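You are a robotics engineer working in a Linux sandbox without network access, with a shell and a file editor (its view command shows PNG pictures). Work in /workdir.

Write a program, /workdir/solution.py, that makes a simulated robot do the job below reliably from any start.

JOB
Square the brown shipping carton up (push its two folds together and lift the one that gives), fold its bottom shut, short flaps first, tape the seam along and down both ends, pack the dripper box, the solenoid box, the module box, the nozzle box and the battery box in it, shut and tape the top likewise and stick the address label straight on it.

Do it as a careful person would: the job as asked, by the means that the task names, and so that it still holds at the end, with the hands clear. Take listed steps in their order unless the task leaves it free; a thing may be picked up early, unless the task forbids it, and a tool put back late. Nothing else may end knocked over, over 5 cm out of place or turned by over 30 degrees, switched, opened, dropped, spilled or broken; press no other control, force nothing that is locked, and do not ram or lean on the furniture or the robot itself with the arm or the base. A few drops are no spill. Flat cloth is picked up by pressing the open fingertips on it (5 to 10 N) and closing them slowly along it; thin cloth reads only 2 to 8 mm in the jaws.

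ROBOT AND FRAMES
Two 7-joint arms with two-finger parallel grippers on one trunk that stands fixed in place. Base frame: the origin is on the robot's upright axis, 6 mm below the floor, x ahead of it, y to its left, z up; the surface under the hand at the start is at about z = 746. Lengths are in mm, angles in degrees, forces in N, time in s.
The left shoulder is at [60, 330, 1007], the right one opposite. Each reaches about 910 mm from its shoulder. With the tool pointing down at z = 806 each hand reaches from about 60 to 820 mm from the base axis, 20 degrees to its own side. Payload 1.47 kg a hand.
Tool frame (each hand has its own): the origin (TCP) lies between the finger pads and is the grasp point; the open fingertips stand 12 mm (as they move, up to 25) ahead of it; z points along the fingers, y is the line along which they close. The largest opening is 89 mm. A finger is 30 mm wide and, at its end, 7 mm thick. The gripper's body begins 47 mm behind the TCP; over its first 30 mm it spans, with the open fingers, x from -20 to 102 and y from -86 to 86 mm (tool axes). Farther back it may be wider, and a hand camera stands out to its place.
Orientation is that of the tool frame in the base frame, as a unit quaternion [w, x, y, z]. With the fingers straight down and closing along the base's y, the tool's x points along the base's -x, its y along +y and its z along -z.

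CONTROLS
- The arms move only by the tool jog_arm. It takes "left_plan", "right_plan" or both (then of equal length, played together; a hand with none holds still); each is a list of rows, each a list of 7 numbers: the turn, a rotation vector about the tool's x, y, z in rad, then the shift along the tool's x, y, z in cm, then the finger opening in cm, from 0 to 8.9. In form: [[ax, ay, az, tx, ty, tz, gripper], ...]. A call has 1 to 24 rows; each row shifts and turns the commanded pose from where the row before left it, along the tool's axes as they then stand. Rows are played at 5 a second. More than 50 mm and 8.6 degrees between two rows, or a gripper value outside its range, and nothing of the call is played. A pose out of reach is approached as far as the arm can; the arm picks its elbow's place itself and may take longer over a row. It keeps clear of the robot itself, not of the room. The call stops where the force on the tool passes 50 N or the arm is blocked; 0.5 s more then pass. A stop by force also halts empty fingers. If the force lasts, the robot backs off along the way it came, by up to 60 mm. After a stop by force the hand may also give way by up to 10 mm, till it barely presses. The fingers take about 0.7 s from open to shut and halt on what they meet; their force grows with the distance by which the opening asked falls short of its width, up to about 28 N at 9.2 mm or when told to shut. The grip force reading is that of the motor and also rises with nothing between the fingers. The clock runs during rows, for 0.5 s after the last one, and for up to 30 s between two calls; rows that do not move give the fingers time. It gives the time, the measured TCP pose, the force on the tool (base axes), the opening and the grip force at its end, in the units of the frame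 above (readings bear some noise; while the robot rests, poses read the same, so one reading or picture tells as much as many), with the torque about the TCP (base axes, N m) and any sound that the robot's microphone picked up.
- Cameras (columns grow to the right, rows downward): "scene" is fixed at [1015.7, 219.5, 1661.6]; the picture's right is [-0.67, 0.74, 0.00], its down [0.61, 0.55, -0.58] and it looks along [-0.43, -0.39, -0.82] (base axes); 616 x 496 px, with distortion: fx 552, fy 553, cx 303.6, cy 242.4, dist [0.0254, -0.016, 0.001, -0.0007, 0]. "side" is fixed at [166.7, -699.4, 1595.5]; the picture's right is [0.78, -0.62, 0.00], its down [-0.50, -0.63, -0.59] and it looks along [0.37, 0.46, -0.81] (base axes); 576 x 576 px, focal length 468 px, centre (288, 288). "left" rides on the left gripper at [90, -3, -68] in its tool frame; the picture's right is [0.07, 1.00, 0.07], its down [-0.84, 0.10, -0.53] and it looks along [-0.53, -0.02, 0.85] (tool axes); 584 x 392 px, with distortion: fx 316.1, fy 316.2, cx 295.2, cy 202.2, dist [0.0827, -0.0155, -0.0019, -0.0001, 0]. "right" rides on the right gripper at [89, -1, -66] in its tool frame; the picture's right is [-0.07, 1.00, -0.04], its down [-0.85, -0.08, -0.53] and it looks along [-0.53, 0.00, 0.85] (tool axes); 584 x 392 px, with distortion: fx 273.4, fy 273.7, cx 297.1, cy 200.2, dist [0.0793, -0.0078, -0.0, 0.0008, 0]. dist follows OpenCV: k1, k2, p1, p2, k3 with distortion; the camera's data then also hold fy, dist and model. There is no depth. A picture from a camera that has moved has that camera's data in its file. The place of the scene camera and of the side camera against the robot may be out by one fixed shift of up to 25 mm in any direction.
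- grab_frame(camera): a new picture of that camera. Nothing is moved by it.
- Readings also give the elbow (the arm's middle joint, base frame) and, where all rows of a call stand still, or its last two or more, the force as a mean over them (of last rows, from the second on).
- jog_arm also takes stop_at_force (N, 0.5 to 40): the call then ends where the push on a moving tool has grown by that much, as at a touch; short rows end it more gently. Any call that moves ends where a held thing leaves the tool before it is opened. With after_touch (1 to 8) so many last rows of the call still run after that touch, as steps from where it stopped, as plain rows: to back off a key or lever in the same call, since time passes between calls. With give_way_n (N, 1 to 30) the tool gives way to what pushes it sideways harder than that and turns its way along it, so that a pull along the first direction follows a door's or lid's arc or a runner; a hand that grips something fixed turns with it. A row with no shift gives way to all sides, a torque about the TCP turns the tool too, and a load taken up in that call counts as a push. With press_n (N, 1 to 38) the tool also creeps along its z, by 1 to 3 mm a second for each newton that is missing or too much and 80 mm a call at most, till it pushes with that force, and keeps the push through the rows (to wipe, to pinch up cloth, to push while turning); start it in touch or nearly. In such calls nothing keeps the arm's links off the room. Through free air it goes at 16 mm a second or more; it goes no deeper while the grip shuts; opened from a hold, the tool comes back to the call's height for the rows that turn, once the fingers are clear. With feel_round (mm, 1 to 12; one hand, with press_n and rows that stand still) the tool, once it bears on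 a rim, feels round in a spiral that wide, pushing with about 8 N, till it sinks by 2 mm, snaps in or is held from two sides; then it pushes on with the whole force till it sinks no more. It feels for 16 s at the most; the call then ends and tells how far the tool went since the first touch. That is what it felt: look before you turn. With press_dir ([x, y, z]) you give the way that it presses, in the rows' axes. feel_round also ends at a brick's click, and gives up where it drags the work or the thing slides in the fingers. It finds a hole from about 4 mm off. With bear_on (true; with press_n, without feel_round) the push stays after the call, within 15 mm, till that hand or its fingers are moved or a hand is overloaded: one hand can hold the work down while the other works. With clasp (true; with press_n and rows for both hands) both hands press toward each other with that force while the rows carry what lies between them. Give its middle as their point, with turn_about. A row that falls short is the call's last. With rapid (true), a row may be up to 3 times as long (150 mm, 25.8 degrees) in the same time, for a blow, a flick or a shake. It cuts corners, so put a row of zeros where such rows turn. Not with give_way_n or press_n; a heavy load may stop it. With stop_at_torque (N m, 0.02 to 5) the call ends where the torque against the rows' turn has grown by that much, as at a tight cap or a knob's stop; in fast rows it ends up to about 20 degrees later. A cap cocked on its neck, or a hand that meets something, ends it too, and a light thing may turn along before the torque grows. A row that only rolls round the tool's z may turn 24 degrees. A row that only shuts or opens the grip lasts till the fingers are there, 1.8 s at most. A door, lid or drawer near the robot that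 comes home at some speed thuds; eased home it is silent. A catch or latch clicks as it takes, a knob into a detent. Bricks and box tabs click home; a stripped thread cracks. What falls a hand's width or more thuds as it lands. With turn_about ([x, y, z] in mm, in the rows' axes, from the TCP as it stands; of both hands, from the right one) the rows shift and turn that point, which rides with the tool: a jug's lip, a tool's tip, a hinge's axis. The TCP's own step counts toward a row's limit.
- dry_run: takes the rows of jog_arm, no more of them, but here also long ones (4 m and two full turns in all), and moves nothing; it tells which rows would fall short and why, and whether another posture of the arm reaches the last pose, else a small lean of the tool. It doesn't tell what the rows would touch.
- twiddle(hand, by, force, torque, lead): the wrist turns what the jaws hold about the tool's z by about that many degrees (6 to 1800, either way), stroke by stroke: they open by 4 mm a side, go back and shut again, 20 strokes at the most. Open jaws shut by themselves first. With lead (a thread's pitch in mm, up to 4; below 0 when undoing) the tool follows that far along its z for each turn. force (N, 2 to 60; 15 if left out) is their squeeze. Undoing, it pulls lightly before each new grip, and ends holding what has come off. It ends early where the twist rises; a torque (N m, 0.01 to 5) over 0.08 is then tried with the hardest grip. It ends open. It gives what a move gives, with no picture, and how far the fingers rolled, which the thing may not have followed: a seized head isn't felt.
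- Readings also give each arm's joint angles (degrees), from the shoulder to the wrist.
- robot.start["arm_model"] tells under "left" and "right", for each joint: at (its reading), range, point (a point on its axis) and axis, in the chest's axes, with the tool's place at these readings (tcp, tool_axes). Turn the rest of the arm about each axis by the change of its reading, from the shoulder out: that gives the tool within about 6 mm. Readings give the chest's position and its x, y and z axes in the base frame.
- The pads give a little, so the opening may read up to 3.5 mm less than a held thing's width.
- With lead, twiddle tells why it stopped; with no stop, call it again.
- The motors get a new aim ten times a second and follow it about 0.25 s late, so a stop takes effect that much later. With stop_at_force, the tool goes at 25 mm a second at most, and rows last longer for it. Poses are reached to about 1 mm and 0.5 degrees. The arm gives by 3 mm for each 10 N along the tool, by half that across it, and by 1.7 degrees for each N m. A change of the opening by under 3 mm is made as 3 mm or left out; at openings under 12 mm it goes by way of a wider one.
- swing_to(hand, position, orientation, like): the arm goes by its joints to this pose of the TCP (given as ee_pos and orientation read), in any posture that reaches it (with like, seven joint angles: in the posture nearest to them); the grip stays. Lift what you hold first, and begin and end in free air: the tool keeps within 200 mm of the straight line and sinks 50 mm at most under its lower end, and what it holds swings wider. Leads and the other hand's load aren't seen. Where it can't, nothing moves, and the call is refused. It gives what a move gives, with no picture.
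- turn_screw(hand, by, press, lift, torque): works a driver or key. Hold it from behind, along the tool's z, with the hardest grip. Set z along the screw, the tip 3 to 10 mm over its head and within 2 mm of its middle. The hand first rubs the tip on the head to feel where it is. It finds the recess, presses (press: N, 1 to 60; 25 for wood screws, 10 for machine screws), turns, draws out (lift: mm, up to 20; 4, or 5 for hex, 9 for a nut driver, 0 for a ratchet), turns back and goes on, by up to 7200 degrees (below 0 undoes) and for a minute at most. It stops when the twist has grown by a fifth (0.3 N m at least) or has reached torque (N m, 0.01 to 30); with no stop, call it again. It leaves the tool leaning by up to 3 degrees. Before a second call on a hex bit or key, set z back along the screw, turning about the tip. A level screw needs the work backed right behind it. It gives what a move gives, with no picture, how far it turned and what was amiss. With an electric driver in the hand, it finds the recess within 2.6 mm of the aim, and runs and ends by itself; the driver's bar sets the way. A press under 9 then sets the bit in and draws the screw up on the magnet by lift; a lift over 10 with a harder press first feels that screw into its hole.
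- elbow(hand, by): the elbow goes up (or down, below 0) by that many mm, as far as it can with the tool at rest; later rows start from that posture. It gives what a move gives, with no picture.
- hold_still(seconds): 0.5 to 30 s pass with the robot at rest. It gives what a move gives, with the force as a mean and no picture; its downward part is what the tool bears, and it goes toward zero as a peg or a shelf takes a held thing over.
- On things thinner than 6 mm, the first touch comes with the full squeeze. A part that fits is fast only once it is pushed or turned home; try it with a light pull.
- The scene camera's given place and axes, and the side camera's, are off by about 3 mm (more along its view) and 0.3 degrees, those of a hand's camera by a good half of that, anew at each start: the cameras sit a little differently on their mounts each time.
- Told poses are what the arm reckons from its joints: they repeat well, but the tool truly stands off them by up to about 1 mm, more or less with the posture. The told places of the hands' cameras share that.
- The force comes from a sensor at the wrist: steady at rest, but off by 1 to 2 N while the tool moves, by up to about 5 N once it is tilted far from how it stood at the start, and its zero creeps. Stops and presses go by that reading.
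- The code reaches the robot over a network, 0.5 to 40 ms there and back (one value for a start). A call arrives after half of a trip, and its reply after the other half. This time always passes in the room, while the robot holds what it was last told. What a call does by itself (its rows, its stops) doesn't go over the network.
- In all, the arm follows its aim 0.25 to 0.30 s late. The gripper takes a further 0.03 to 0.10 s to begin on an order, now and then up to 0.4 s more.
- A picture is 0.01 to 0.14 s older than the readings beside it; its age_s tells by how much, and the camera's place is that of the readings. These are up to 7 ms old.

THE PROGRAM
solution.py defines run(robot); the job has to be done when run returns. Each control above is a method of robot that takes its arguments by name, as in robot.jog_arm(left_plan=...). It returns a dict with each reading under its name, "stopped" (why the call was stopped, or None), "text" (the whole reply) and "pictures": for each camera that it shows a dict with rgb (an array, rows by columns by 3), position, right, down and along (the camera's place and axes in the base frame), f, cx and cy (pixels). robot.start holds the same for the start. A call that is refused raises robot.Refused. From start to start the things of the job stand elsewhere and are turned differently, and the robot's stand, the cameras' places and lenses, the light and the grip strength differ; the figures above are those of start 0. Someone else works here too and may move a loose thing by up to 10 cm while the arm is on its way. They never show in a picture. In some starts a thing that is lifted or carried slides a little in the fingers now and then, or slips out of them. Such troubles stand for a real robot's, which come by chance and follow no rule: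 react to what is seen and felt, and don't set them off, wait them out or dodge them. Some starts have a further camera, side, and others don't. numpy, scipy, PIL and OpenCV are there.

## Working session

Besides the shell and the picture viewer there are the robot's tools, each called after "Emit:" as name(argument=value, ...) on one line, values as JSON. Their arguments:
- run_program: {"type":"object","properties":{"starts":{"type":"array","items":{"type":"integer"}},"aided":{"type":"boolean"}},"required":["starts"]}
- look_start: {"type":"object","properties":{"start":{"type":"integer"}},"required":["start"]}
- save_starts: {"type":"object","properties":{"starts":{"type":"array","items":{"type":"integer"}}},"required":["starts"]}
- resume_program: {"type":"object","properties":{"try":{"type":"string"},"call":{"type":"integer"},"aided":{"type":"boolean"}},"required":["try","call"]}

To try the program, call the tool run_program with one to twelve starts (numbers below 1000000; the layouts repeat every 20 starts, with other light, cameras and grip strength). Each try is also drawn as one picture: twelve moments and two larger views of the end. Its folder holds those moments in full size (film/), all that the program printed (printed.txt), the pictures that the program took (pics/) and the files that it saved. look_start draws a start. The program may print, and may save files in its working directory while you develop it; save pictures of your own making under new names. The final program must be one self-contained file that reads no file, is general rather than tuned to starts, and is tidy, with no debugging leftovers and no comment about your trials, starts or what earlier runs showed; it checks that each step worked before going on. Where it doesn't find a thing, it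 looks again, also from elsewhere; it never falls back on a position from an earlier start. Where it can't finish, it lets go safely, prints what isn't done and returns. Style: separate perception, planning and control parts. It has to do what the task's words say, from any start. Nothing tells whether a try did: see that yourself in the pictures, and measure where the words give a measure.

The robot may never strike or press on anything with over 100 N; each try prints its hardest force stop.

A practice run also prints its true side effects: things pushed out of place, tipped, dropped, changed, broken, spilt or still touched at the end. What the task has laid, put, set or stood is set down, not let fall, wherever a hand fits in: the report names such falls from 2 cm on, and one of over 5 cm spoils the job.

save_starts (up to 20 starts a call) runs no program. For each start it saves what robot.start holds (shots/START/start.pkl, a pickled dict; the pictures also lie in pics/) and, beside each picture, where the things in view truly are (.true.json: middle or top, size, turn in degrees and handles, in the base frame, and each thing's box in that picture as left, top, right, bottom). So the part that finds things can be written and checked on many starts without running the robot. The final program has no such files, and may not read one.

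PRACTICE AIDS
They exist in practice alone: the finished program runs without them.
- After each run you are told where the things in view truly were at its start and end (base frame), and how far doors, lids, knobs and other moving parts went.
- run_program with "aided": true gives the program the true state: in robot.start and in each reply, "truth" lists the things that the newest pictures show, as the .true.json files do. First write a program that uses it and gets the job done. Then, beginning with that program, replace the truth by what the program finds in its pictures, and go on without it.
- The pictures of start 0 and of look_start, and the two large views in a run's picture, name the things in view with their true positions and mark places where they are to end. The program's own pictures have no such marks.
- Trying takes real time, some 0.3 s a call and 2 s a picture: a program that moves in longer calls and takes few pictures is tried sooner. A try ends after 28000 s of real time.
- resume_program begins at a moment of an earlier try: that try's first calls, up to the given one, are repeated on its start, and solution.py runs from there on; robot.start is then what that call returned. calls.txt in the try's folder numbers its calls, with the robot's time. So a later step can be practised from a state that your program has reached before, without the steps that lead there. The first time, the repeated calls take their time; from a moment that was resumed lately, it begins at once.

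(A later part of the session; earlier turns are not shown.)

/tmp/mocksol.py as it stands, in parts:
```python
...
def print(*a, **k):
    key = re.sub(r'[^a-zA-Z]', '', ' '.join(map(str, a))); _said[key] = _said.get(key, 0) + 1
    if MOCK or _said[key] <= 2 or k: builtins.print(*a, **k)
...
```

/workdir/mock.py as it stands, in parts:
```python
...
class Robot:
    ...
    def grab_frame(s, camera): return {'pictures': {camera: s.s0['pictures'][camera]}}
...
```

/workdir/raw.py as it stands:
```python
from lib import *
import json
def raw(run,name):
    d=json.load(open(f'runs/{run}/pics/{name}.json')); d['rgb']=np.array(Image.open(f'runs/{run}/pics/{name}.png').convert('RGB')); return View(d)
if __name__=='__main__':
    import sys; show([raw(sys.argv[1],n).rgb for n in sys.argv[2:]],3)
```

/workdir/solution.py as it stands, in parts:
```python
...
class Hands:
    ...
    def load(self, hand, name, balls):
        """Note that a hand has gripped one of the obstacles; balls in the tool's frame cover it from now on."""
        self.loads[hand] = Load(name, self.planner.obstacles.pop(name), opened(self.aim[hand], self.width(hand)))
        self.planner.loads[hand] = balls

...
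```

```bash
cd /workdir && cat parts/45_scene.py
```

```text
NEAR_CARTON = ("carton", "bench")
NEAR_LABEL = ("label", "feeder", "bench")
NEAR_THINGS = (*NEAR_CARTON, "gun", "feeder", "label", *BOX_SIZES)
BEST_PLACE = vec(480, -165, -80)        # x, y and yaw at which the two arms work best on the carton
FLIPS = [{LEFT: left, RIGHT: right} for left in (1, -1) for right in (1, -1)]


def least(margins):
    """The least of some margins; they are worked out only as long as none rules the matter out."""
    result = np.inf
    for margin in margins:
        result = min(result, margin)
        if result <= 0:
            break
    return result


def first_good(rated, enough=16):
    """Of some pairs of a margin and a choice, the first with enough margin, or else the one with the most."""
    best = 0, None
    for pair in rated:
        best = max(best, pair, key=score_of)
        if best[0] >= enough:
            break
    return best


def ranked(rated, enough=12):
    """The choices that have any margin: first those with enough, in their order."""
    return [choice for margin, choice in sorted(rated, key=lambda pair: -min(pair[0], enough)) if margin > 0]


def chosen(rated, wanted, enough=14):
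    margin, choice = first_good(rated, enough)
    if margin <= 0:
        raise Failed(f"there is no {wanted}")
    return choice


class Scene:
    """What is known about the things on the bench, and the choices of places and grips that follow from it."""

    def __init__(self, planner):
        self.planner, self.obstacles = planner, planner.obstacles
        self.level = self.bench = self.carton = None
        self.packed = {}
        self.spare = 0      # how much farther than usual a box is to stay from the end flaps

    def things(self, *left_out):
        """The blocks of what stands on and around the bench."""
        shapes = {"gun": gun_blocks, "label": label_blocks}
        return [part for name, block in self.obstacles.items() if name not in ("bench", "mast", *left_out)
                for part in (shapes[name](block) if name in shapes else [block])]

    def carton_bulk(self, carton, shut=False):
        height = carton.centre[2] - self.level
        width, top = (STANDING, SIDE + 2) if abs(height - LYING) < 10 else (SIDE + 4, LID if shut else STANDING)
        return spanning((-END - 4, END + 4), (-width, width), (-height, top), carton.centre, carton.R)

    def note_carton(self, carton, shut=False):
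        self.carton, self.obstacles["carton"] = carton, self.carton_bulk(carton, shut)

    def in_carton(self, box):
        return self.obstacles["carton"].distance(box.centre) < -5

    def margin(self, stages):
        """How safely both hands could play some stages. Fingers may pass the small things closely."""
        paths = whole(stages)
        gap = 3 * (hand_gap(paths[LEFT] + paths[RIGHT], self.things("carton")) - 1)
        return least(itertools.chain([gap], (self.planner.margin(hand, paths[hand], NEAR_THINGS) for hand in paths)))

    def safest(self, variants):
        return first_good((self.margin(stages), stages) for stages in variants)

    # ---- the carton ----

    def squaring(self, flat):
        """The margin for squaring the carton where it lies, with the stages and the tube that comes of them."""
        goals, offsets = list(itertools.islice(self.work_places(STANDING), 2)), fold_offsets(flat, self.things("carton"))

        def rated():
            for slide in (130, 80):
                tube = carton_at(flat.at(slide + 30 + END - flat.half[0], 0, 0), self.level + LYING, flat.yaw)
                if abs(wrap(flat.yaw + 85)) < 42 and room_at(tube.centre, self.bench, [flat])[1] > 105:
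                    margin, stages = self.safest(squaring_stages(flat, slide, flips, offsets) for flips in FLIPS)
                    if margin > 0:
                        farther = tube._replace(centre=tube.at(20, 0, 0))
                        yield min(margin, first_good(self.tipping(farther, goal, 90) for goal in goals)[0]), (stages, tube)

        return first_good(rated(), 10)

    def dragging(self, flat):
        """A margin, with stages that slide the flat carton to where it can be squared, or turn it toward that, and the place."""
        points = np.vstack([thing.points(15) for thing in self.things("carton", "wall", "back")])
        points = points[points[:, 2] < self.level + 30]
        wanted, off = np.minimum(flat.distance(points) - 4, 2), wrap(flat.yaw + 85)

        def flat_at(place):
            return placed(place, flat.centre[2], place[2] - 85, FLAT_HALF)

        def suits(place):
            return (room_at(flat_at(place).centre, self.bench, [flat])[1] > 125
                    and all((carton.distance(points) > wanted).all() for carton in dragged(flat, flat_at(place))[:0:-1]))

        def rated():
            shifts = np.arange(-120, 121, 20)
            places = itertools.product(flat.centre[0] + shifts, flat.centre[1] + shifts, off + np.arange(-70, 71, 10))
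            for goal in map(flat_at, spread_out(places, vec(490, -150, 0), vec(45, 45, 18), suits, 24)):
                margin = self.squaring(goal)[0] if abs(off) < 105 else 14
                if margin > 0:
                    ease, stages = self.safest(dragging_stages(flat, goal, flips) for flips in FLIPS)
                    yield min(margin, ease), (stages, goal)

        return first_good(rated(), 14)

    def tipping(self, start, goal, turn):
        return self.safest(tipping_variants(start, goal, self.level, turn))

    def taping(self, carton):
        """The margin that holding and taping leave the arms at a place of the carton, and the right arm's bulk."""
        gone = dict.fromkeys(BOX_SIZES if carton.centre[2] - self.level < LYING else ())
        planner = self.planner.supposing({RIGHT: gun_balls(gun_as_held())}, gun=None, carton=carton, **gone)
        return planner.pairing(Flaps(carton).left_path(), TapeRun(carton, gun_as_held()).path(),
                               planner.arms[RIGHT].rest, (*NEAR_CARTON, LEFT, RIGHT))

    def work_places(self, height):
        """Free places for the erect carton, from the one that suits two arms best on."""
        things, ring = self.things("carton"), Block(np.zeros(3), np.eye(3), vec(END + 12, STANDING, 0)).points(25)

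        def suits(place):
            carton = carton_at(place, self.level + 20, place[2])
            return (room_at(carton.corners(), self.bench, things[:1])[1].min() > 5
                    and room_at(carton.centre + ring @ carton.R.T, self.bench, things)[0].min() > 12)

        places = itertools.product(range(390, 631, 15), range(-360, 1, 15), range(-100, -54, 5))
        return (carton_at(place, self.level + height, place[2])
                for place in spread_out(places, BEST_PLACE, vec(45, 45, 9), suits, 24))

    def standing_place(self):
        """A margin, with a place to stand the tube at which both arms can shut and tape its bottom."""
        def margins(carton):
            yield self.tipping(self.carton, carton, 90)[0]
            yield self.taping(carton)[0]

        return first_good(((least(margins(carton)), carton) for carton in self.work_places(STANDING)), 14)

    def turning(self):
        """A margin, with where to lay the carton, where to set it upright for the rest of the job, and which way to tip it."""
        def margins(lying, upright, turn):
            yield self.tipping(lying, upright, turn)[0]
            yield self.tipping(self.carton, lying, turn)[0]
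            yield first_good(self.label_paths(upright))[0]
            yield self.taping(upright)[0]

        plans = ((carton_at(upright.centre, self.level + LYING, upright.yaw), upright, turn)
                 for upright in self.work_places(UPRIGHT) for turn in (-90, 90))
        return first_good(((least(margins(*plan)), plan) for plan in plans), 14)

    # ---- the boxes ----

    def box_under(self, name, box):
        """The one of the boxes packed earlier on which a box lies; or None."""
        earlier = map(self.packed.get, itertools.takewhile(lambda other: other != name, self.packed))
        return max((other for other in earlier if other.inset(box.centre) > 0), key=lambda other: other.top, default=None)

    def setting(self, hand, held):
        """The margin with which a hand can set a held box into the carton, and its path."""
        best = 0, None
        for suiting, path in Packing(self.carton, self.packed, self.spare).paths(held):
            if best[0] < min(suiting, 12):
                best = max(best, (min(suiting, self.planner.margin(hand, path, NEAR_CARTON)), path), key=score_of)
        return best

    def packing_holds(self, box):
        """Margins, each with a hand, its lean and its offset, with which a box can be set into the carton."""
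        holds = itertools.product(((0, 1), (12, -1), (0, 0), (-10, 0), (20, -1), (22, 0)), OTHER)
        return [(self.setting(hand, box.relative_to(box_grasp(box, 0, *hold)))[0], hand, hold) for hold, hand in holds]

    def packing_grips(self, name, box, holds):
        """Margins, each with a hand and its grip, for taking a box from where it lies into the carton."""
        for margin, hand, hold in holds:
            for grasp in with_room([box_grasp(box, turn, *hold) for turn in (0, 180) if margin > 0], self.things(name)):
                yield min(margin, self.planner.margin(hand, from_above(grasp), NEAR_THINGS)), (hand, grasp)

    def boxes_in_the_way(self):
        """The names of the boxes that lie at the best place for the carton, the nearest first."""
        place = placed(BEST_PLACE, self.level, BEST_PLACE[2], vec(END, SIDE, LID))
        gaps = {name: place.distance(self.obstacles[name].centre) for name in BOX_SIZES}
        return sorted((name for name in gaps if gaps[name] < 110), key=gaps.get)

    def relay(self, name, box, holds, near):
        """A hand, its grip and its last pose, to move a box to a spot near a point from which it can be taken for packing."""
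        grasps = [box_grasp(box, turn, lean, offset) for lean in (0, 25, 45, 60) for turn in (0, 180, 90, 270) for offset in (0, -1, 1)]
        grips = [(hand, grasp) for grasp in with_room(grasps, self.things(name)) for hand in OTHER
                 if self.planner.margin(hand, from_above(grasp), NEAR_THINGS) > 4]
        spots = free_spots(self.bench, self.things(name), near, 62)

        def rated():
            for spot in spread_out(spots, spots[0], 80, lambda _: True, 8) if grips and len(spots) else ():
                for turn in (0, 45, -45, 90, -90):
                    goal = placed(spot, box.centre[2], box.yaw + turn, box.half)
                    ease = first_good(self.packing_grips(name, goal, holds), 10)[0]
                    for hand, grasp in grips if ease > 3 else ():
                        pose = box.relative_to(grasp).carrier(goal.centre, goal.R, grasp.g)
                        if hand_gap([pose], self.things(name)) > 5:
                            yield min(ease, self.planner.margin(hand, from_above(pose), NEAR_THINGS)), (hand, grasp, pose)

        return chosen(rated(), f"way to get hold of the {name} box", 8)

    # ---- the label ----

    def label_paths(self, carton):
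        """Margins, each with the way to a grip by which the label can be taken and laid on a carton."""
        planner = self.planner.supposing(carton=carton, **dict.fromkeys(BOX_SIZES))
        for flip in (1, -1):
            laying = max(planner.margin(LEFT, Labelling(carton, side, flip).path(), NEAR_CARTON) for side in (-1, 1))
            for pitch in (14, 22, 30, 38) if laying > 0 else ():
                path = label_path(self.obstacles["label"], pitch, flip)
                yield min(laying, planner.margin(LEFT, path, NEAR_LABEL)), path
```

```bash
cd /workdir && cat parts/55_lookout.py; python3 raw.py 106_start508 367_right 390_left 395_left; cp v/a.png v/c508.png
```

```text
BENCH_UNDER_SHOULDERS = 267     # a first guess, good to some cm; the height is then felt
WALL_GAP = 51                   # from the bench's left end to the wall
SURVEY_SPOTS = ((RIGHT, 510, -530), (RIGHT, 480, -220), (LEFT, 350, 60), (LEFT, 490, 210))
FURTHER_SPOTS = ((LEFT, 340, 250), (RIGHT, 350, -90), (RIGHT, 640, -350), (LEFT, 640, 100), (RIGHT, 400, -620), (LEFT, 480, 320))


class Lookout:
    """Takes the hands' cameras to the things, and keeps the scene up to date."""

    def __init__(self, hands, scene):
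        self.hands, self.scene = hands, scene

    def picture(self, hand, target, reach, slant=0.0, bias=np.zeros(3)):
        """A picture of a point from above, slanting away from the shoulder at least as much as asked."""
        away = unit(at_height(target - self.hands.planner.arms[hand].shoulder, 0))
        self.hands.approach(hand, [[pose] for more in (0, 0.25, 0.6)
                                   for pose in viewing_poses(target, reach, away * (slant + more) + bias - Z, self.hands.aim[hand])])
        return self.hands.look(hand)

    def pictures(self, hand, target, reach, slant=0.0, bias=np.zeros(3)):
        """One picture of a point, then further ones from elsewhere for as long as they are wanted."""
        for farther, aside in ((0, 0 * X), (60, 0.3 * Y), (60, -0.3 * Y), (130, 0.25 * X)):
            with contextlib.suppress(NoWay):
                yield self.picture(hand, target, reach + farther, slant, bias + aside)

    def overviews(self, spots):
        for hand, x, y in spots:
            with contextlib.suppress(NoWay):
                yield self.picture(hand, vec(x, y, self.scene.level), 470, bias=X * (x - 390) / 650)

    # ---- the whole bench ----

    def note_all(self, views):
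        """Find all things in some views; returns the names of those that are not to be seen."""
        scene, level = self.scene, self.scene.level
        bench = scene.bench = find_bench(views, level)
        learn_bench_tone(views, bench)
        label, gun = find_label(views, bench), find_gun(views, level)
        found = {"carton": find_flat_carton(views, level), "gun": gun, "leaflet": find_leaflet(views, bench),
                 "label": label, "feeder": label and feeder_under(label),
                 **{name: find_box(views, name, level, [gun] if gun else []) for name in BOX_SIZES}}
        scene.obstacles.update({name: block for name, block in found.items() if block},
                               bench=bench._replace(half=bench.half + (10, 300, 0)),
                               wall=spanning((-3000, 3000), (bench.half[1] + WALL_GAP, 3000), (0, 3000), bench.centre, bench.R),
                               back=spanning((bench.half[0], 3000), (-3000, 3000), (0, 3000), bench.centre, bench.R))
        return [name for name, block in found.items() if not block]

    def feel_level(self, views):
        """The height of the bench, by a touch on a bare spot of it."""
        hands = self.hands
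        for spot in free_spots(self.scene.bench, self.scene.things(), vec(500, -100, 0), 45)[:120:4]:
            hand, patch = LEFT if spot[1] > 0 else RIGHT, Block(spot, np.eye(3), vec(30, 30, 0)).points(6)
            if norm(spot - hands.planner.arms[hand].shoulder) > 720 or share(views, "wood", patch) < 0.97:
                continue
            poses = [tip_pose(spot, R) for R in upright_turns(hands.aim[hand])]
            try:
                pose = poses[hands.approach(hand, [from_above(pose, 120) for pose in poses], ("bench",))]
            except NoWay:
                continue
            hands.move({hand: shifted(pose, Z * 35)})
            touched = hands.move({hand: shifted(pose, -Z * 35)}, step=2, touch=3)
            level = hands.pose(hand).p[2] - tip_reach(0)
            hands.shift(hand, Z * 120)
            if touched:
                return level
        raise Failed("the height of the bench cannot be felt")

    def find_wall(self, views):
        """The wall stands just past the bench's left end. The left arm keeps still till that is found."""
        level = self.scene.level
        further = self.pictures(RIGHT, vec(480, 420, level), 620, 1.0)
        while not (end := bench_end(views, level)) and (view := next(further, None)):
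            views.append(view)
        if not end:
            raise Failed("the end of the bench is not to be seen")
        return spanning((end.distance + WALL_GAP - 10, 3000), (-3000, 3000), (0, 3000), R=rot(Z, end.yaw))

    def survey(self):
        hands, scene = self.hands, self.scene
        level = scene.level = hands.planner.arms[LEFT].shoulder[2] - BENCH_UNDER_SHOULDERS
        scene.obstacles.update(bench=spanning((0, 3000), (-3000, 3000), (0, level + 110)),
                               back=spanning((620, 3000), (-3000, 3000), (0, level + 300)))
        views = [hands.look(hand) for hand in OTHER]
        scene.obstacles["wall"] = self.find_wall(views)
        views += self.overviews(SURVEY_SPOTS)
        self.note_all(views)
        scene.level = self.feel_level(views)
        further = self.overviews(FURTHER_SPOTS)
        while (missing := self.note_all(views)) and (view := next(further, None)):
            views.append(view)
        if set(missing) - {"leaflet"}:
            raise Failed("not to be seen: " + ", ".join(missing))

    # ---- single things ----

    def locate(self, name, find, free_hands, reach=320):
        """Look closely at a thing where it was last seen; if it is gone, look around for it."""
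        def close_look(target):
            hand = min(free_hands, key=lambda hand: norm(target - self.hands.planner.arms[hand].shoulder) + 150 * OUTWARD[hand])
            if OTHER[hand] in free_hands and norm((self.hands.pose(OTHER[hand]).p - target)[:2]) < 200:
                hand = OTHER[hand]
            return next(filter(None, map(find, self.pictures(hand, target, reach))), None)

        target = self.scene.obstacles[name].centre
        spots = [spot for spot in SURVEY_SPOTS[::-1] + FURTHER_SPOTS if spot[0] in free_hands]
        thing = close_look(target) or next(filter(None, map(find, self.overviews(spots))), None)
        if not thing:
            raise Failed(f"the {name} is not to be seen")
        if norm(thing.centre - target) > 70:
            thing = close_look(thing.centre) or thing
        self.scene.obstacles[name] = thing
        return thing

    def flat_carton(self):
        return self.locate("carton", lambda view: find_flat_carton([view], self.scene.level), [RIGHT], 430)

    def gun(self):
        def find(view):
            return next(filter(None, (find_gun([view], self.scene.level, rest) for rest in GUN_RESTS)), None)

        return self.locate("gun", find, [RIGHT], 340)

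    def hub_side(self, gun):
        """The way that a standing gun's red hub faces. On the other side the plate hides half of it."""
        side = np.sign(gun.R[:, 2] @ (self.hands.planner.arms[RIGHT].shoulder - gun.centre))
        facing, ring = side * gun.R[:, 2], gun.outward(GUN_ROLL + circle(24) + side * 26 * Z)
        view = self.picture(RIGHT, ring.mean(0), 280, bias=-0.6 * facing)
        return facing if share([view], "red", ring) > 0.75 else -facing

    def label(self):
        label = self.locate("label", lambda view: find_label([view], self.scene.bench), [LEFT], 280)
        self.scene.obstacles["feeder"] = feeder_under(label)
        return label

    def box(self, name):
        """Glare can wash out a box's colour, so it is fitted to two pictures from different sides."""
        views = []

        def find(view):
            view.cover([self.scene.obstacles["carton"]])
            views.append(view)
            return len(views) > 1 and find_box(views[-2:], name, self.scene.level, [self.scene.obstacles["gun"]])

        return self.locate(name, find, list(OTHER))

    def carton(self, hand, *states):
        """Find the erect carton anew, in one of some states; returns the picture and the angle by which the walls are askew."""
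        scene, bulk = self.scene, self.scene.obstacles["carton"]
        if "tube" in states:
            views = self.pictures(hand, bulk.at(-40, 0, bulk.half[2]), 340, bias=bulk.R[:, 0] * 0.65)
        else:
            views = self.pictures(hand, bulk.at(0, 0, bulk.half[2]), 300, 0.22)
        for view in views:
            if found := find_carton(view, states, scene.carton):
                scene.note_carton(found[0], states[-1] in ("taped", "bottom up"))
                return view, found[1]
        raise Failed(f"the carton is not to be seen as it should be now ({states[0]})")

    def tumbled(self, places):
        """Search widely for a carton that has got away. `places` tell its height in each state; returns the state it is in."""
        scene, last = self.scene, self.scene.carton
        for view in self.pictures(LEFT, at_height(last.centre, scene.level + 2 * SIDE), 400, 0.22):
            fits = {state: fit_carton(view, state, carton_at(last.centre, place.centre[2], last.yaw), 228, 32)
                    for state, place in places.items()}
            for state in sorted((state for state in fits if fits[state][0] > 0.5), key=lambda state: -fits[state][0]):
                scene.note_carton(fits[state][1][0], state == "bottom up")
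                with contextlib.suppress(Failed):
                    self.carton(LEFT, state)
                    return state
        raise Failed("the carton is not to be seen")

    def packed(self, hand, names):
        """Look into the carton and note where some boxes lie in it, on its floor or on one another."""
        scene, names = self.scene, list(names)
        first = self.carton(hand, "open")[0]
        floor, gun = scene.carton.centre[2] + Packing.FLOOR, [scene.obstacles["gun"]]
        for view in itertools.chain([first], self.pictures(hand, scene.carton.centre, 400)):
            for name in list(names):
                box = find_box([view], name, floor, gun)
                if box and scene.in_carton(box):
                    under = scene.box_under(name, box)
                    scene.packed[name] = under and find_box([view], name, under.top, gun) or box
                    names.remove(name)
            if not names:
                return
        raise Failed(f"the {names[0]} box is not to be seen in the carton")

    def tape_holds(self):
        """Whether the flaps stay shut, with tape along the seam and down both ends."""
        view = self.carton(LEFT, "taped")[0]
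        carton = self.scene.carton
        u, n = carton.R[:, 0], carton.R[:, 1]
        checks = [shows_tape(view, (carton.at(-102, 0, LID), carton.at(102, 0, LID)), n)]
        for hand, side in OUTWARD.items():
            tab = carton.at(side * END, 0, LID - 12), carton.at(side * END, 0, LID - 45)
            with contextlib.suppress(NoWay):
                checks.append(shows_tape(self.picture(hand, tab[0], 260, bias=-side * u * 0.7), tab, n))
        return all(checks)
```

View /workdir/v/c508.png

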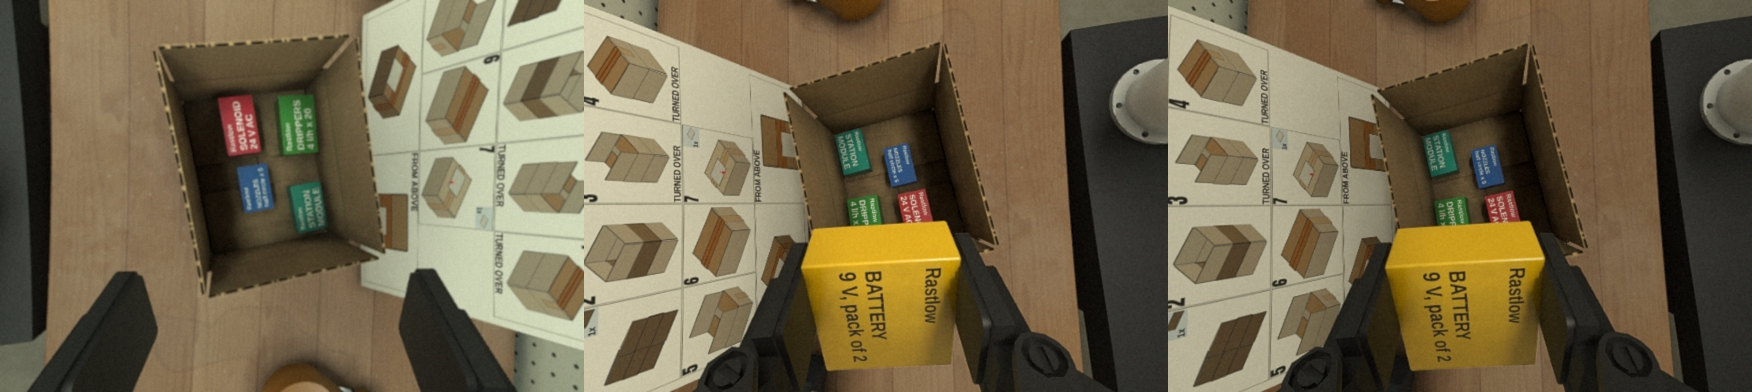

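```bash
cd /workdir && grep -n "class Packing" parts/*.py; awk '/^def box_grasp/,/^class Labelling/' parts/30_planning.py; grep -n "def hand_gap" -A22 parts/*.py; grep -n "HAND_\|def hand_points\|def hand_balls\|def tip_reach" parts/*.py
```

```text
parts/40_moves.py:354:class Packing:
parts/40_moves.py:67:def hand_gap(poses, blocks):
parts/40_moves.py-68-    """The least distance between the gripper, in some poses, and some blocks."""
parts/40_moves.py-69-    points = np.vstack([pose.p + hand_points(round(pose.g)) @ pose.R.T for pose in poses])
parts/40_moves.py-70-    return min((block.distance(points).min() for block in blocks), default=np.inf)
parts/40_moves.py-71-
parts/40_moves.py-72-
parts/40_moves.py-73-def from_above(pose, height=110):
parts/40_moves.py-74-    return [shifted(pose, Z * height), pose]
parts/40_moves.py-75-
parts/40_moves.py-76-
parts/40_moves.py-77-def dragged(flat, goal):
parts/40_moves.py-78-    """The flat carton on its way to a place; it has shifted before it has turned much."""
parts/40_moves.py-79-    return [placed(flat.centre + (goal.centre - flat.centre) * min(1, 2.5 * share), flat.centre[2],
parts/40_moves.py-80-                   flat.yaw + wrap(goal.yaw - flat.yaw) * share ** 1.5, FLAT_HALF) for share in np.linspace(0, 1, 11)]
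parts/40_moves.py-81-
parts/40_moves.py-82-
parts/40_moves.py-83-def dragging_stages(flat, goal, flips):
parts/40_moves.py-84-    """Two fingertips pin the flat carton and slide it along."""
parts/40_moves.py-85-    aside = -90 - flat.yaw - wrap(goal.yaw - flat.yaw) / 2
parts/40_moves.py-86-
parts/40_moves.py-87-    def finger(hand, carton, above=0):
parts/40_moves.py-88-        out = OUTWARD[hand] * heading(carton.yaw + aside)
parts/40_moves.py-89-        return touching(carton.at(0, 0, FLAT_HALF[2] + above) + 100 * out, Z, frame(-Z - 0.4 * out, np.cross(Z, out) * flips[hand]))
parts/10_geometry.py:105:def tip_reach(opening):
parts/30_planning.py:8:    HAND_BALLS = np.array([
parts/30_planning.py:81:        local = np.vstack([self.HAND_BALLS, knuckles, fingers] + ([] if load is None else [load]))
parts/40_moves.py:63:def hand_points(opening):
```

```bash
cd /workdir && cat parts_dev/dev.py parts_dev/main.py; ls parts_dev; cat parts_dev/x14.py; cat probe.py
```

```text
import pickle, glob, time, os, sys, traceback
np.set_printoptions(precision=1, suppress=True, linewidth=200)
_Hands = Hands; MOCK = 'mock' in sys.argv[0]
def _short(n): return n.replace('brown shipping carton ', '').replace('brown shipping ', '')
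def _enc(o):
    if isinstance(o, tuple) and hasattr(o, '_fields'): return ('__nt', type(o).__name__, [_enc(x) for x in o])
    if isinstance(o, dict): return {k: _enc(v) for k, v in o.items()}
    if isinstance(o, list): return [_enc(v) for v in o]
    if isinstance(o, tuple): return tuple(_enc(v) for v in o)
    if type(o).__name__ in globals() and hasattr(o, '__dict__') and not isinstance(o, type): return ('__ob', type(o).__name__, _enc(o.__dict__))
    return o
def _dec(o):
    if isinstance(o, tuple) and len(o) == 3 and isinstance(o[0], str) and o[0] == '__nt': return globals()[o[1]](*[_dec(x) for x in o[2]])
    if isinstance(o, tuple) and len(o) == 3 and isinstance(o[0], str) and o[0] == '__ob':
        x = object.__new__(globals()[o[1]]); x.__dict__.update(_dec(o[2])); return x
    if isinstance(o, dict): return {k: _dec(v) for k, v in o.items()}
    if isinstance(o, list): return [_dec(v) for v in o]
    if isinstance(o, tuple): return tuple(_dec(v) for v in o)
    return o
def _who():
    f = sys._getframe(2); last = ''
    while f and type(f.f_locals.get('self', f.f_locals.get('s'))).__name__ not in ('Job', 'Lookout'): last = f.f_code.co_name; f = f.f_back
    return f'{f.f_code.co_name}.{last}' if f else last
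class Hands(_Hands):
    verbose = False
    def __init__(s, robot):
        s.T = {}; s.n = 0; s.S = {}; s.seen = []; s.t0 = time.time(); s.robot = robot; s.reading = robot.start; s.job = None; s.jobstate = None
        s.trace = open('trace.txt', 'w'); s.stf = open('st2.pkl', 'wb')
        if robot.start.get('clock', 1) == 0 and 'arm_model' in robot.start:
            _Hands.__init__(s, robot); s.start0 = {k: robot.start[k] for k in ('arm_model', 'chest position')}
        else:
            global RESUME
            def record(name, n):
                rec = None
                while rec is None:
                    f = open(f'/workdir/runs/{name}/st2.pkl', 'rb'); parent = pickle.load(f)
                    try:
                        while True:
                            x = pickle.load(f)
                            if x[0] == n: rec = x[1]
                    except EOFError: pass
                    if rec is None: name = parent[0]
                return rec
            RESUME = min(RESUMES, key=lambda r: sum(norm(vec(*record(*r)[6][h + '_ee_pos']) - robot.start[h + '_ee_pos']) for h in OTHER)) if len(RESUMES) > 1 else RESUMES[0]
            rec = record(*RESUME); n = RESUME[1]
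            s.n = n; s.aim, s.T, s.S, s.start0, ob, lo, s.reading, s.jobstate = _dec(rec)
            s.planner = MotionPlanner(s.start0); s.planner.obstacles = ob; s.planner.loads = lo; s.loads = s.S.get('loads', {}); s.learnt = s.S.get('learnt', {h: {} for h in OTHER})
        pickle.dump(RESUME, s.stf)
        s.note(robot.start)
    def save(s):
        s.S['loads'] = s.loads; s.S['learnt'] = s.learnt
        js = None if s.job is None else [{k: v for k, v in o.__dict__.items() if k not in ('hands', 'planner', 'obstacles', 'scene', 'lookout')} for o in (s.job, s.job.scene)]
        pickle.dump((s.n, _enc((s.aim, s.T, s.S, s.start0, s.planner.obstacles, s.planner.loads, {k: v for k, v in s.reading.items() if k not in ('pictures', 'truth', 'text', 'arm_model')}, js))), s.stf); s.stf.flush()
    def note(s, r):
        for t in r.get('truth', []): s.T[_short(t['name'])] = t
        s.seen = [_short(t['name']) for t in r.get('truth', [])]
    def call(s, control, **a):
        s.save()
        try: r = _Hands.call(s, control, **a)
        except s.robot.Refused as e:
            s.n += 1; print(f'#{s.n} REFUSED', control, str(e)[:200]); raise
        s.n += 1; s.note(r)
        if control == 'grab_frame':
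            tag = [f.name for f in traceback.extract_stack() if f.filename.endswith('solution.py')]
            if not MOCK: pickle.dump((r['pictures'][a['camera']], _enc({h: s.pose(h) for h in OTHER}), r.get('truth'), np.packbits(Hands.look(type('V', (), dict(call=lambda *_, **k: r, learnt=s.learnt, pose=s.pose, bulk=s.bulk))(), a['camera']).free > .5), tag), open(f"p{s.n:04d}_{a['camera']}.pkl", 'wb'))
            print(f'#{s.n} pic', a['camera'], file=s.trace, flush=True)
        elif 'left_ee_pos' in r:
            extra = {k: v for k, v in r.items() if not (k.startswith(('left_', 'right_', 'chest', 'stopped in')) or 'joints allow' in k or 'so far' in k or k in ('text', 'clock', 'truth', 'pictures', 'arm_model')) and v is not None}
            if 'as much as was asked' in str(extra.get('stopped')): extra['stopped'] = 'touch'
            hs = [h for h in OTHER if h + '_plan' in a or a.get('hand') == h]
            print(f"#{s.n} t{r['clock']:.0f} {control[:5]} {_who()}", s.state(hs), extra or '', file=s.trace, flush=True)
            if extra and extra != {'stopped': 'touch'} and set(str(extra.get('heard', 'x')).split(', ')) != {'rip'} and control != 'hold_still' and not all('mean' in k for k in extra): print(f'#{s.n}', str(extra)[:250])
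            if control == 'swing_to':
                e = np.abs(s.joints(a['hand']) - a['like']).max()
                if e > 14: print(f'#{s.n} swing posture off by {e:.0f}')
        return r
    def state(s, hs):
        return ' '.join(f"| {h[0]} {s.pose(h).p} F{s.force(h)} w{s.width(h)}" for h in hs)
    def say(s, tag, *hs): print(f'#{s.n} {tag}', s.state(hs))
    def ct(s, tag='', only=''):
        c = s.T.get('carton', {})
        print(f'#{s.n} {tag}  carton', c.get('centre'), c.get('yaw'), c.get('tilt'), ' '.join(f"{''.join(w[0] for w in n.split())}={s.T[n]['now']:.0f}" for n in sorted(s.seen) if 'now' in s.T[n] and (abs(s.T[n]['now']) > 1.5) and n not in ('back wall',)))
    def cframe(s):
        s.look('scene'); s.look('side')
        l, r, f = [vec(*s.T[n]['centre']) for n in ('left wall', 'right wall', 'carton')]
        c = (l + r) / 2; u = unit(r - l); n = unit(c - f - u * ((c - f) @ u)); s.ct()
        return c, u, n
def run(robot):
    b = Hands(robot)
    try: main(b)
    except Exception: print('EXC', ' > '.join(f'{f.name}:{f.lineno}' for f in traceback.extract_tb(sys.exc_info()[2])[2:]), repr(sys.exc_info()[1])[:300])
    b.save(); print(f'#{b.n} end, real {time.time() - b.t0:.0f}s cpu {time.process_time():.0f}s')
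def handgap(b):
    (c,r),(d,s)=b.bulk(LEFT),b.bulk(RIGHT)
    return round((np.linalg.norm(c[0][:,None]-d[0],axis=-1)-r[:,None]-s).min())
def why(P,hand,path,touched=(),other=None,top=2):
    arm=P.arms[hand]; st=arm.postures(path[0],np.zeros(7)); rows=P.rows(path)
    if not len(st): print('why: first pose unreachable',path[0].p); return
    sc,tr=P.rate(hand,st,rows,other,touched)
    for i in np.argsort(-sc)[:top]:
        q=tr[i]; c,r=arm.balls(q,rows[-1].g,P.loads[hand]); o={}
        for n,bl in P.obstacles.items():
            k=11 if n in touched else None; g=bl.distance(c[:,:k])-r[:k]
            if g.min()<15: o[n]=(round(g.min()),)+tuple(int(x) for x in np.unravel_index(g.argmin(),g.shape))
        if other is not None:
            g=np.linalg.norm(c[:,:,None,None]-other[0],axis=-1)-r[:,None,None]-other[1]
            if OTHER[hand] in touched: g[:,11:,:,11:]=999
            o['other']=(round(g.min()),)+tuple(int(x) for x in np.unravel_index(g.argmin(),g.shape))
        sl=np.minimum(q-arm.limits[:,0],arm.limits[:,1]-q); err=np.linalg.norm(arm.forward(q)[0]-[x.p for x in rows],axis=1)
        print('why',hand,round(sc[i]),q[0].round(),'self',round(arm.self_clearance(c,r).min()),o,'slack',round(sl.min()),'J',sl.min(0).argmin()+1,'jump',round(np.abs(np.diff(q,axis=0)).max(initial=0)),'bend',round(q[:,3].min()),'lost',int((err>3).argmax()),'/',len(rows))
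_ap=_Hands.approach
def _approach(s,hand,paths,touched=(),beside=None,again=True):
    try: return _ap(s,hand,paths,touched,beside,again)
    except NoWay as e:
        if sys._getframe(1).f_code.co_name in ('reach', 'approach_both') and sys.exc_info()[1].__context__ is None: raise
        print(f'#{s.n} NOWAY',hand,sys._getframe(1).f_code.co_name,sys._getframe(2).f_code.co_name,len(paths),'now',s.joints(hand).round(),s.planner.clearance(hand,s.joints(hand),s.width(hand),s.bulk(OTHER[hand])).round())
        if paths and MOCK: why(s.planner,hand,paths[0],touched,beside or s.bulk(OTHER[hand]),1)
        raise
Hands.approach=_approach
_ab=_Hands.approach_both
def _approach_both(s,paths,touched=()):
    try: return _ab(s,paths,touched)
    except NoWay:
        for h in paths: why(s.planner,h,paths[h],touched,None,1)
        raise
Hands.approach_both=_approach_both
def start_job(b):
    j = Job(b); j.done = []
    if b.jobstate: j.__dict__.update(b.jobstate[0]); j.scene.__dict__.update(b.jobstate[1])
    b.job = j; return j
def main(b):
    j = start_job(b)
    for name, step in j.steps():
        if name in j.done: continue
        try: step()
        except Failed:
            print('EXC', ' > '.join(f'{f.name}:{f.lineno}' for f in traceback.extract_tb(sys.exc_info()[2])[1:]), repr(sys.exc_info()[1])[:300], f'#{b.n}')
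            if not MOCK: j.let_go()
            return
        j.done.append(name); print(f"== #{b.n} cpu{time.process_time():.0f} {name}" if MOCK else f"#{b.n} {name.replace(' the', '').replace('pack ', '')[:4]};", end='\n' if MOCK else ' ')
        if UNTIL and UNTIL in name: return
    j.clear_hands()
_chosen = chosen
def chosen(rated, wanted, enough=14):
    t = time.process_time(); m, c = first_good(rated, enough); bl = [x for x in ([c] if isinstance(c, Block) else c or []) if isinstance(x, Block)]
    if m < 9 or bl and (MOCK or m < 14) or 'hold' in wanted: print('  chose', wanted[:14], round(m), bl and (bl[-1].centre[:2].round().tolist(), round(bl[-1].yaw)) or '')
    return _chosen([(m, c)], wanted)
_fc, _f1, _q = find_carton, fit_carton, []
def fit_carton(*a):
    r = _f1(*a); _q.append(r[0]); return r
def find_carton(view, states, guess):
    _q.clear(); state = states[0]; r = _fc(view, states, guess); d = r and ((r[0].centre - guess.centre) @ guess.R)[:2]
    if not r or max(_q[:len(states)]) < .70 or norm(d) > (20 if state == 'tube' else 10) or abs(r[1]) > (8 if state == 'tube' else 3): print('  fit', state, np.round(_q, 2).tolist(), d, r and np.array([r[0].yaw - guess.yaw, r[1]]))
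    return r
_fg = gun_offset
def gun_offset(view, gun):
    r = _fg(view, gun)
    if norm(r) > 8: print('  gun', r)
    return r
_un = Hands.unload; _ld = Hands.load
def _inhand(s, hand, name):
    t = s.T.get({'gun': 'red tape gun', 'label': 'address label'}.get(name, name + ' box'))
    return t and name in BOX_SIZES and [(vec(*t['centre']) - s.pose(hand).p) @ s.pose(hand).R]
def _load(s, hand, name, balls): _ld(s, hand, name, balls); s.S['in'] = _inhand(s, hand, name)
def _unload(s, hand):
    a, c = s.S.get('in'), _inhand(s, hand, s.loads[hand].name)
    if a and c and norm(a[0] - c[0]) > 3 and not MOCK: print(f'  #{s.n} slid', c[0] - a[0])
    _un(s, hand)
Hands.load, Hands.unload = _load, _unload
import builtins
_said = {}
def print(*a, **k):
    key = re.sub(r'[^a-zA-Z]', '', ' '.join(map(str, a))); _said[key] = _said.get(key, 0) + 1
    if MOCK or _said[key] <= 2 or k: builtins.print(*a, **k)
aided.py
dev.py
main.py
mockjob.py
s1.py
x1.py
x10.py
x11.py
x12.py
x13.py
x14.py
x2.py
x3.py
x4.py
x5.py
x6.py
x7.py
x8.py
x9.py
SHARES = [4, 14]
def run(robot):
    for c in ('scene','side'):
        try: r = robot.grab_frame(camera=c)
        except Exception as e: pass
    s = robot.start
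    print({k: s[k] for k in s if k.endswith(('ee_pos','wrist_force','orientation'))})
```

```bash
cd /workdir && sed -n 40,72p parts/40_moves.py; sed -n 325,425p parts/40_moves.py; grep -n "BOX_SIZES =" -A3 parts/*.py; grep -n "^END\|^SIDE\|^LID\|^STANDING\|^UPRIGHT\|^LYING\|END, " parts/24_carton.py | head; awk '/def move\(/,/def play/' parts/50_control.py
```

```text
    """How far points lie from the nearest thing, and within the bench's edges."""
    inside = (bench.half - np.abs((points - bench.centre) @ bench.R))[..., :2].min(-1)
    return np.min([thing.distance(points) for thing in things], 0), inside


def free_spots(bench, things, near, radius):
    """Points of the bench with room around them, the roomier and nearer ones first."""
    points = Block(bench.at(0, 0, bench.half[2]), bench.R, bench.half * (1, 1, 0)).points(20)
    room = np.minimum(*room_at(points + Z * 5, bench, things))
    order = np.argsort(np.linalg.norm((points - near)[:, :2], axis=1) / 4 - np.minimum(room, radius + 40))
    return points[order[room[order] > radius]]


def spread_out(places, ideal, scale, suits, most):
    """Some suitable places that differ from each other, from the one nearest to an ideal on."""
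    chosen = []
    for place in sorted(map(np.array, places), key=lambda place: norm((place - ideal) / scale)):
        if len(chosen) < most and all(norm((place - other) / scale) > 0.8 for other in chosen) and suits(place):
            chosen.append(place)
            yield place


@lru_cache(maxsize=None)
def hand_points(opening):
    return np.vstack([part.points(10 if i < 6 else 25) for i, part in enumerate(hand_blocks(opening))])


def hand_gap(poses, blocks):
    """The least distance between the gripper, in some poses, and some blocks."""
    points = np.vstack([pose.p + hand_points(round(pose.g)) @ pose.R.T for pose in poses])
    return min((block.distance(points).min() for block in blocks), default=np.inf)


    def climb(self):
        return [self.pose(-self.WALL, up, self.STEEP) for up in np.linspace(self.START, -6, 4)]

    def onto_lid(self, wall):
        return [self.pose(along, up, self.STEEP) for along, up in ((wall, 4), (wall + 1, 11), (wall + 8, 12), (-96, 10), (-85, 7))]

    def first_half(self):
        return [self.pose(along, 7, self.STEEP) for along in np.linspace(-85, 10, 5)]

    def second_half(self):
        return [self.pose(*place) for place in np.linspace((10, 7, self.STEEP), (100, 7, self.SHALLOW), 8)]

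    def round_edge(self, top):
        places = ((111, top), (120, top + 4), (129, top + 1), (137, top - 8), (137, -18))
        return [self.pose(along, up, self.SHALLOW) for along, up in places]

    def descent(self):
        return [self.pose(self.WALL, up, self.SHALLOW) for up in np.linspace(-18, self.FINISH, 3)]

    def cut(self):
        """Raising the handle while going back over the carton draws the blade through the tape."""
        return [self.pose(*place) for place in ((150, self.FINISH, self.SHALLOW), (150, -20, self.SHALLOW), (165, 30, self.SHALLOW),
                                                (150, 70, self.STEEP), (-60, 80, self.STEEP))]

    def path(self):
        return (self.lead_in() + self.climb() + self.onto_lid(-self.WALL) + self.first_half() + self.second_half()
                + self.round_edge(4) + self.descent() + self.cut())


class Packing:
    """Where the next box goes. At best three go into corners, one where room is left, and the last onto a low one.

    Between the raised flaps the upright hand fits only near the middle. So it reaches a corner rolled
    to one side, and sets the box down on a long edge, from which it settles flat.
    """

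    FLOOR = 6 - LID
    CHOICE, MAKESHIFT = 20, 9       # how well a spot suits at the most

    def __init__(self, carton, packed, spare):
        self.carton, self.boxes, self.room = carton, list(packed.values()), END - 10 - spare

    def local(self, points):
        return (points - self.carton.centre) @ self.carton.R

    def floor_spots(self, half):
        """Places for the foot of a box, each with how well it suits at the most."""
        taken, corner = [np.sign(self.local(box.centre)[0]) for box in self.boxes], self.room - 3 - half[0]
        for end, across, along, side in itertools.product((-1, 1), (8, 18, 28, 40, 53), (corner, 40, 15), (1, -1)):
            in_corner = along == corner and across >= (28 if end in taken else 53)
            choice = len(taken) == 3 or len(taken) < 3 and in_corner
            yield vec(end * along, side * across, self.FLOOR), self.CHOICE if choice else self.MAKESHIFT - (53 - across) / 20, None

    def top_spots(self, half):
        """Likewise, places on the packed boxes that leave room for the flaps, each with the box under it."""
        for box, (x, y) in itertools.product(self.boxes, ((0, 0), (-14, 0), (14, 0), (0, -7), (0, 7))):
            spot = self.local(box.at(x, y, box.half[2]))
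            headroom = SHORT_HINGE - spot[2] - 2 * half[2]
            yield spot, min(0.7 * (headroom - 4), self.CHOICE if len(self.boxes) > 3 else self.MAKESHIFT - 3), box

    def setting(self, held, spot, turn):
        """The pose that brings a held box as near to a spot as the hand fits, and the box as it then comes to lie."""
        roll = rot(X, np.interp(spot[1], (-53, -33, 33, 53), (-26, -18, 18, 26)))
        from_edge = held.half * (0, np.sign(spot[1]), 1)
        centre = spot - from_edge * Y + roll @ from_edge
        pose = held.carrier(self.carton.at(*centre), self.carton.R @ roll @ rot(Z, turn), 2 * held.half[1] + 7)
        hand = self.local(pose.p + hand_points(round(pose.g)) @ pose.R.T)
        along = hand[hand[:, 2] < STANDING + 6, 0]
        back = self.carton.R[:, 0] * np.clip(0, -self.room - along.min(), self.room - along.max())
        return shifted(pose, back), Block(self.carton.at(*spot) + Z * held.half + back, self.carton.R, held.half)

    def paths(self, held):
        """Ways down into the carton for a held box, each after a measure of how well it suits; the best first."""
        rated = []
        for (spot, suiting, under), turn in itertools.product([*self.floor_spots(held.half), *self.top_spots(held.half)], (0, 180)):
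            pose, box = self.setting(held, spot, turn)
            others = [other for other in self.boxes if other is not under]
            gap = min([hand_gap([pose], others) + 3, *(other.distance(box.points(12)).min() for other in others)])
            if under:
                gap = min(gap, under.inset(box.centre) - 10)
            overhead = pose._replace(p=at_height(pose.p, self.carton.centre[2] + STANDING + 70))
            rated.append((min(suiting, 2 * gap, 52 - abs(self.local(box.centre)[0] - spot[0])), [overhead, pose]))
        return sorted((pair for pair in rated if pair[0] > 0), key=score_of, reverse=True)


def box_grasp(box, turn, lean, offset):
    """A grip from above. The camera is turned against the box's length, and `offset` is a share of the way to its end."""
    x = heading(box.yaw + turn)
    length, width = box.half[1::-1] if turn % 180 else box.half[:2]
    spot = box.at(0, 0, max(5 - box.half[2], box.half[2] - 24)) + x * offset * (length - 19)
    return touching(spot, Z, leaning(x, lean), min(2 * width, WIDE))


def with_room(grasps, neighbours):
    """Those grips for which the fingers have room, opened as far as it allows."""
    for grasp in grasps:
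        tried = [opened(grasp, min(grasp.g + more, WIDE)) for more in (22, 13, 7) if grasp.g + 7 <= WIDE]
        yield from itertools.islice((pose for pose in tried if hand_gap([pose], neighbours) > 2), 1)


def pinching(point, ahead, pitch, flip):
parts/10_geometry.py:213:BOX_SIZES = {"dripper": vec(80, 50, 40), "solenoid": vec(75, 44, 44), "module": vec(70, 45, 34),
parts/10_geometry.py-214-             "nozzle": vec(65, 42, 30), "battery": vec(60, 54, 22)}
parts/10_geometry.py-215-
parts/10_geometry.py-216-
87:                    + pieces((-END, 133, SIDE), (-END, 133, -SIDE), (-END, -133, -SIDE), (-END, -133, SIDE)))
91:        segments = 2 * rectangle(END, SIDE, STANDING - 3) + rectangle(END - 4, SIDE - 4, STANDING - 3)
93:        segments = rectangle(END, SIDE, LID - 3)
    def move(self, paths, step=40.0, touch=None):
        """Play paths, given by hand, at `step` mm a row. With `touch`, stop at that force and tell so.

        A hand that carries a load keeps its grip, whatever opening the poses have.
        """
        paths = {hand: [path] if isinstance(path, Pose) else path for hand, path in paths.items()}
        for hand in paths.keys() & self.loads.keys():
            paths[hand] = [opened(pose, self.aim[hand].g) for pose in paths[hand]]
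        rows = densify(self.aim, paths, step, 8)
        options = {} if touch is None else {"stop_at_force": float(touch)}
        count = len(next(iter(rows.values())))
        size = math.ceil(count / math.ceil(count / 24))
        for first in range(0, count, size):
            part = {hand: [self.aim[hand]] + rows[hand][first:first + size] for hand in paths}
            plans = {hand + "_plan": list(map(self.row, poses, poses[1:])) for hand, poses in part.items()}
            reply = self.call("jog_arm", **plans, **options)
            self.aim.update({hand: poses[-1] for hand, poses in part.items()})
            trouble = reply["stopped"] or next((key for key in reply if "out of reach" in key or "leant on" in key), "")
            aims = dict(self.aim)
            for hand in OTHER if trouble else ():
                self.resync(hand)
            if touch and ("as much as was asked" in trouble or "force on the tool" in trouble):
                return True
            self.check(trouble)
            if trouble:
                played = first + int(re.search(r"row (\d+)", trouble)[1]) - 1
                return self.move({**aims, **{hand: rows[hand][played:] for hand in paths}}, step, touch)
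        return False

    def play(self, *stages):
```

```bash
cd /workdir && cat > probe.py <<'E'
def run(robot):
    for c in ('scene','side','left','right'):
        try: r = robot.grab_frame(camera=c)
        except Exception as e: pass
    s = robot.start
    print({k: s[k] for k in s if k.endswith(('ee_pos','wrist_force','orientation','torque','stopped'))})
E
cp probe.py solution.py; python3 - <<'E'
import os,json
for r in ('105_start501','105_start505','100_start482'):
    L=[l.split() for l in open(f'runs/{r}/calls.txt') if l[0].isdigit()]
    names=sorted((f[:-5] for f in os.listdir(f'runs/{r}/pics') if f.endswith('json') and 'true' not in f and not f.startswith('000')),key=lambda s:int(s.split('_')[0]))
    g=[int(l[0]) for l in L if l[-1]=='grab_frame']
    m=dict(zip(g,names))
    print(r,len(g),len(names))
    last=[k for k,n in m.items() if 800<json.load(open(f'runs/{r}/pics/{n}.json'))['position'][2]<880 and json.load(open(f'runs/{r}/pics/{n}.json'))['position'][1]>-330][-1]
    print(' '.join(f"{l[0]}:{float(l[1])-float(p[1]):.1f}{' ['+m[int(l[0])]+']' if int(l[0]) in m else ''}" for p,l in zip(L,L[1:]) if last<=int(l[0])<=last+30))
E
```

```text
105_start501 66 66
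466:0.0 [511_left] 467:1.8 468:0.9 469:1.0 470:1.5 471:1.6 472:0.7 473:2.3 474:2.8 475:1.4 476:0.8 477:4.1 478:1.7 479:0.7 480:2.5 481:0.8 482:0.0 [528_left] 483:3.3 484:0.7 485:7.8 486:1.2 487:2.3 488:1.5 489:1.7 490:0.8 491:0.0 [537_left] 492:2.6 493:1.5 494:5.0 495:1.5 496:0.8
105_start505 54 54
355:0.0 [400_left] 356:1.5 357:1.0 358:0.9 359:1.4 360:2.0 361:4.0 362:0.7 363:4.0 364:1.8 365:0.8 366:1.5 367:0.8 368:0.0 [413_left] 369:2.8 370:1.8 371:1.8 372:1.8 373:0.8 374:8.1 375:1.2 376:1.5 377:1.6 378:2.8 379:0.0 [425_left] 380:3.4 381:5.2 382:1.6 383:0.8 384:0.8 385:0.7
100_start482 56 56
361:0.0 [405_left] 362:1.3 363:0.9 364:0.9 365:1.3 366:2.6 367:2.2 368:1.9 369:2.0 370:0.8 371:6.3 372:2.1 373:0.7 374:1.7 375:0.8 376:0.0 [421_left] 377:2.4 378:0.8 379:7.7 380:1.2 381:1.5 382:1.3 383:1.7 384:0.0 [429_left] 385:2.2 386:2.5 387:1.5 388:0.7 389:0.8 390:2.1 391:2.7
```

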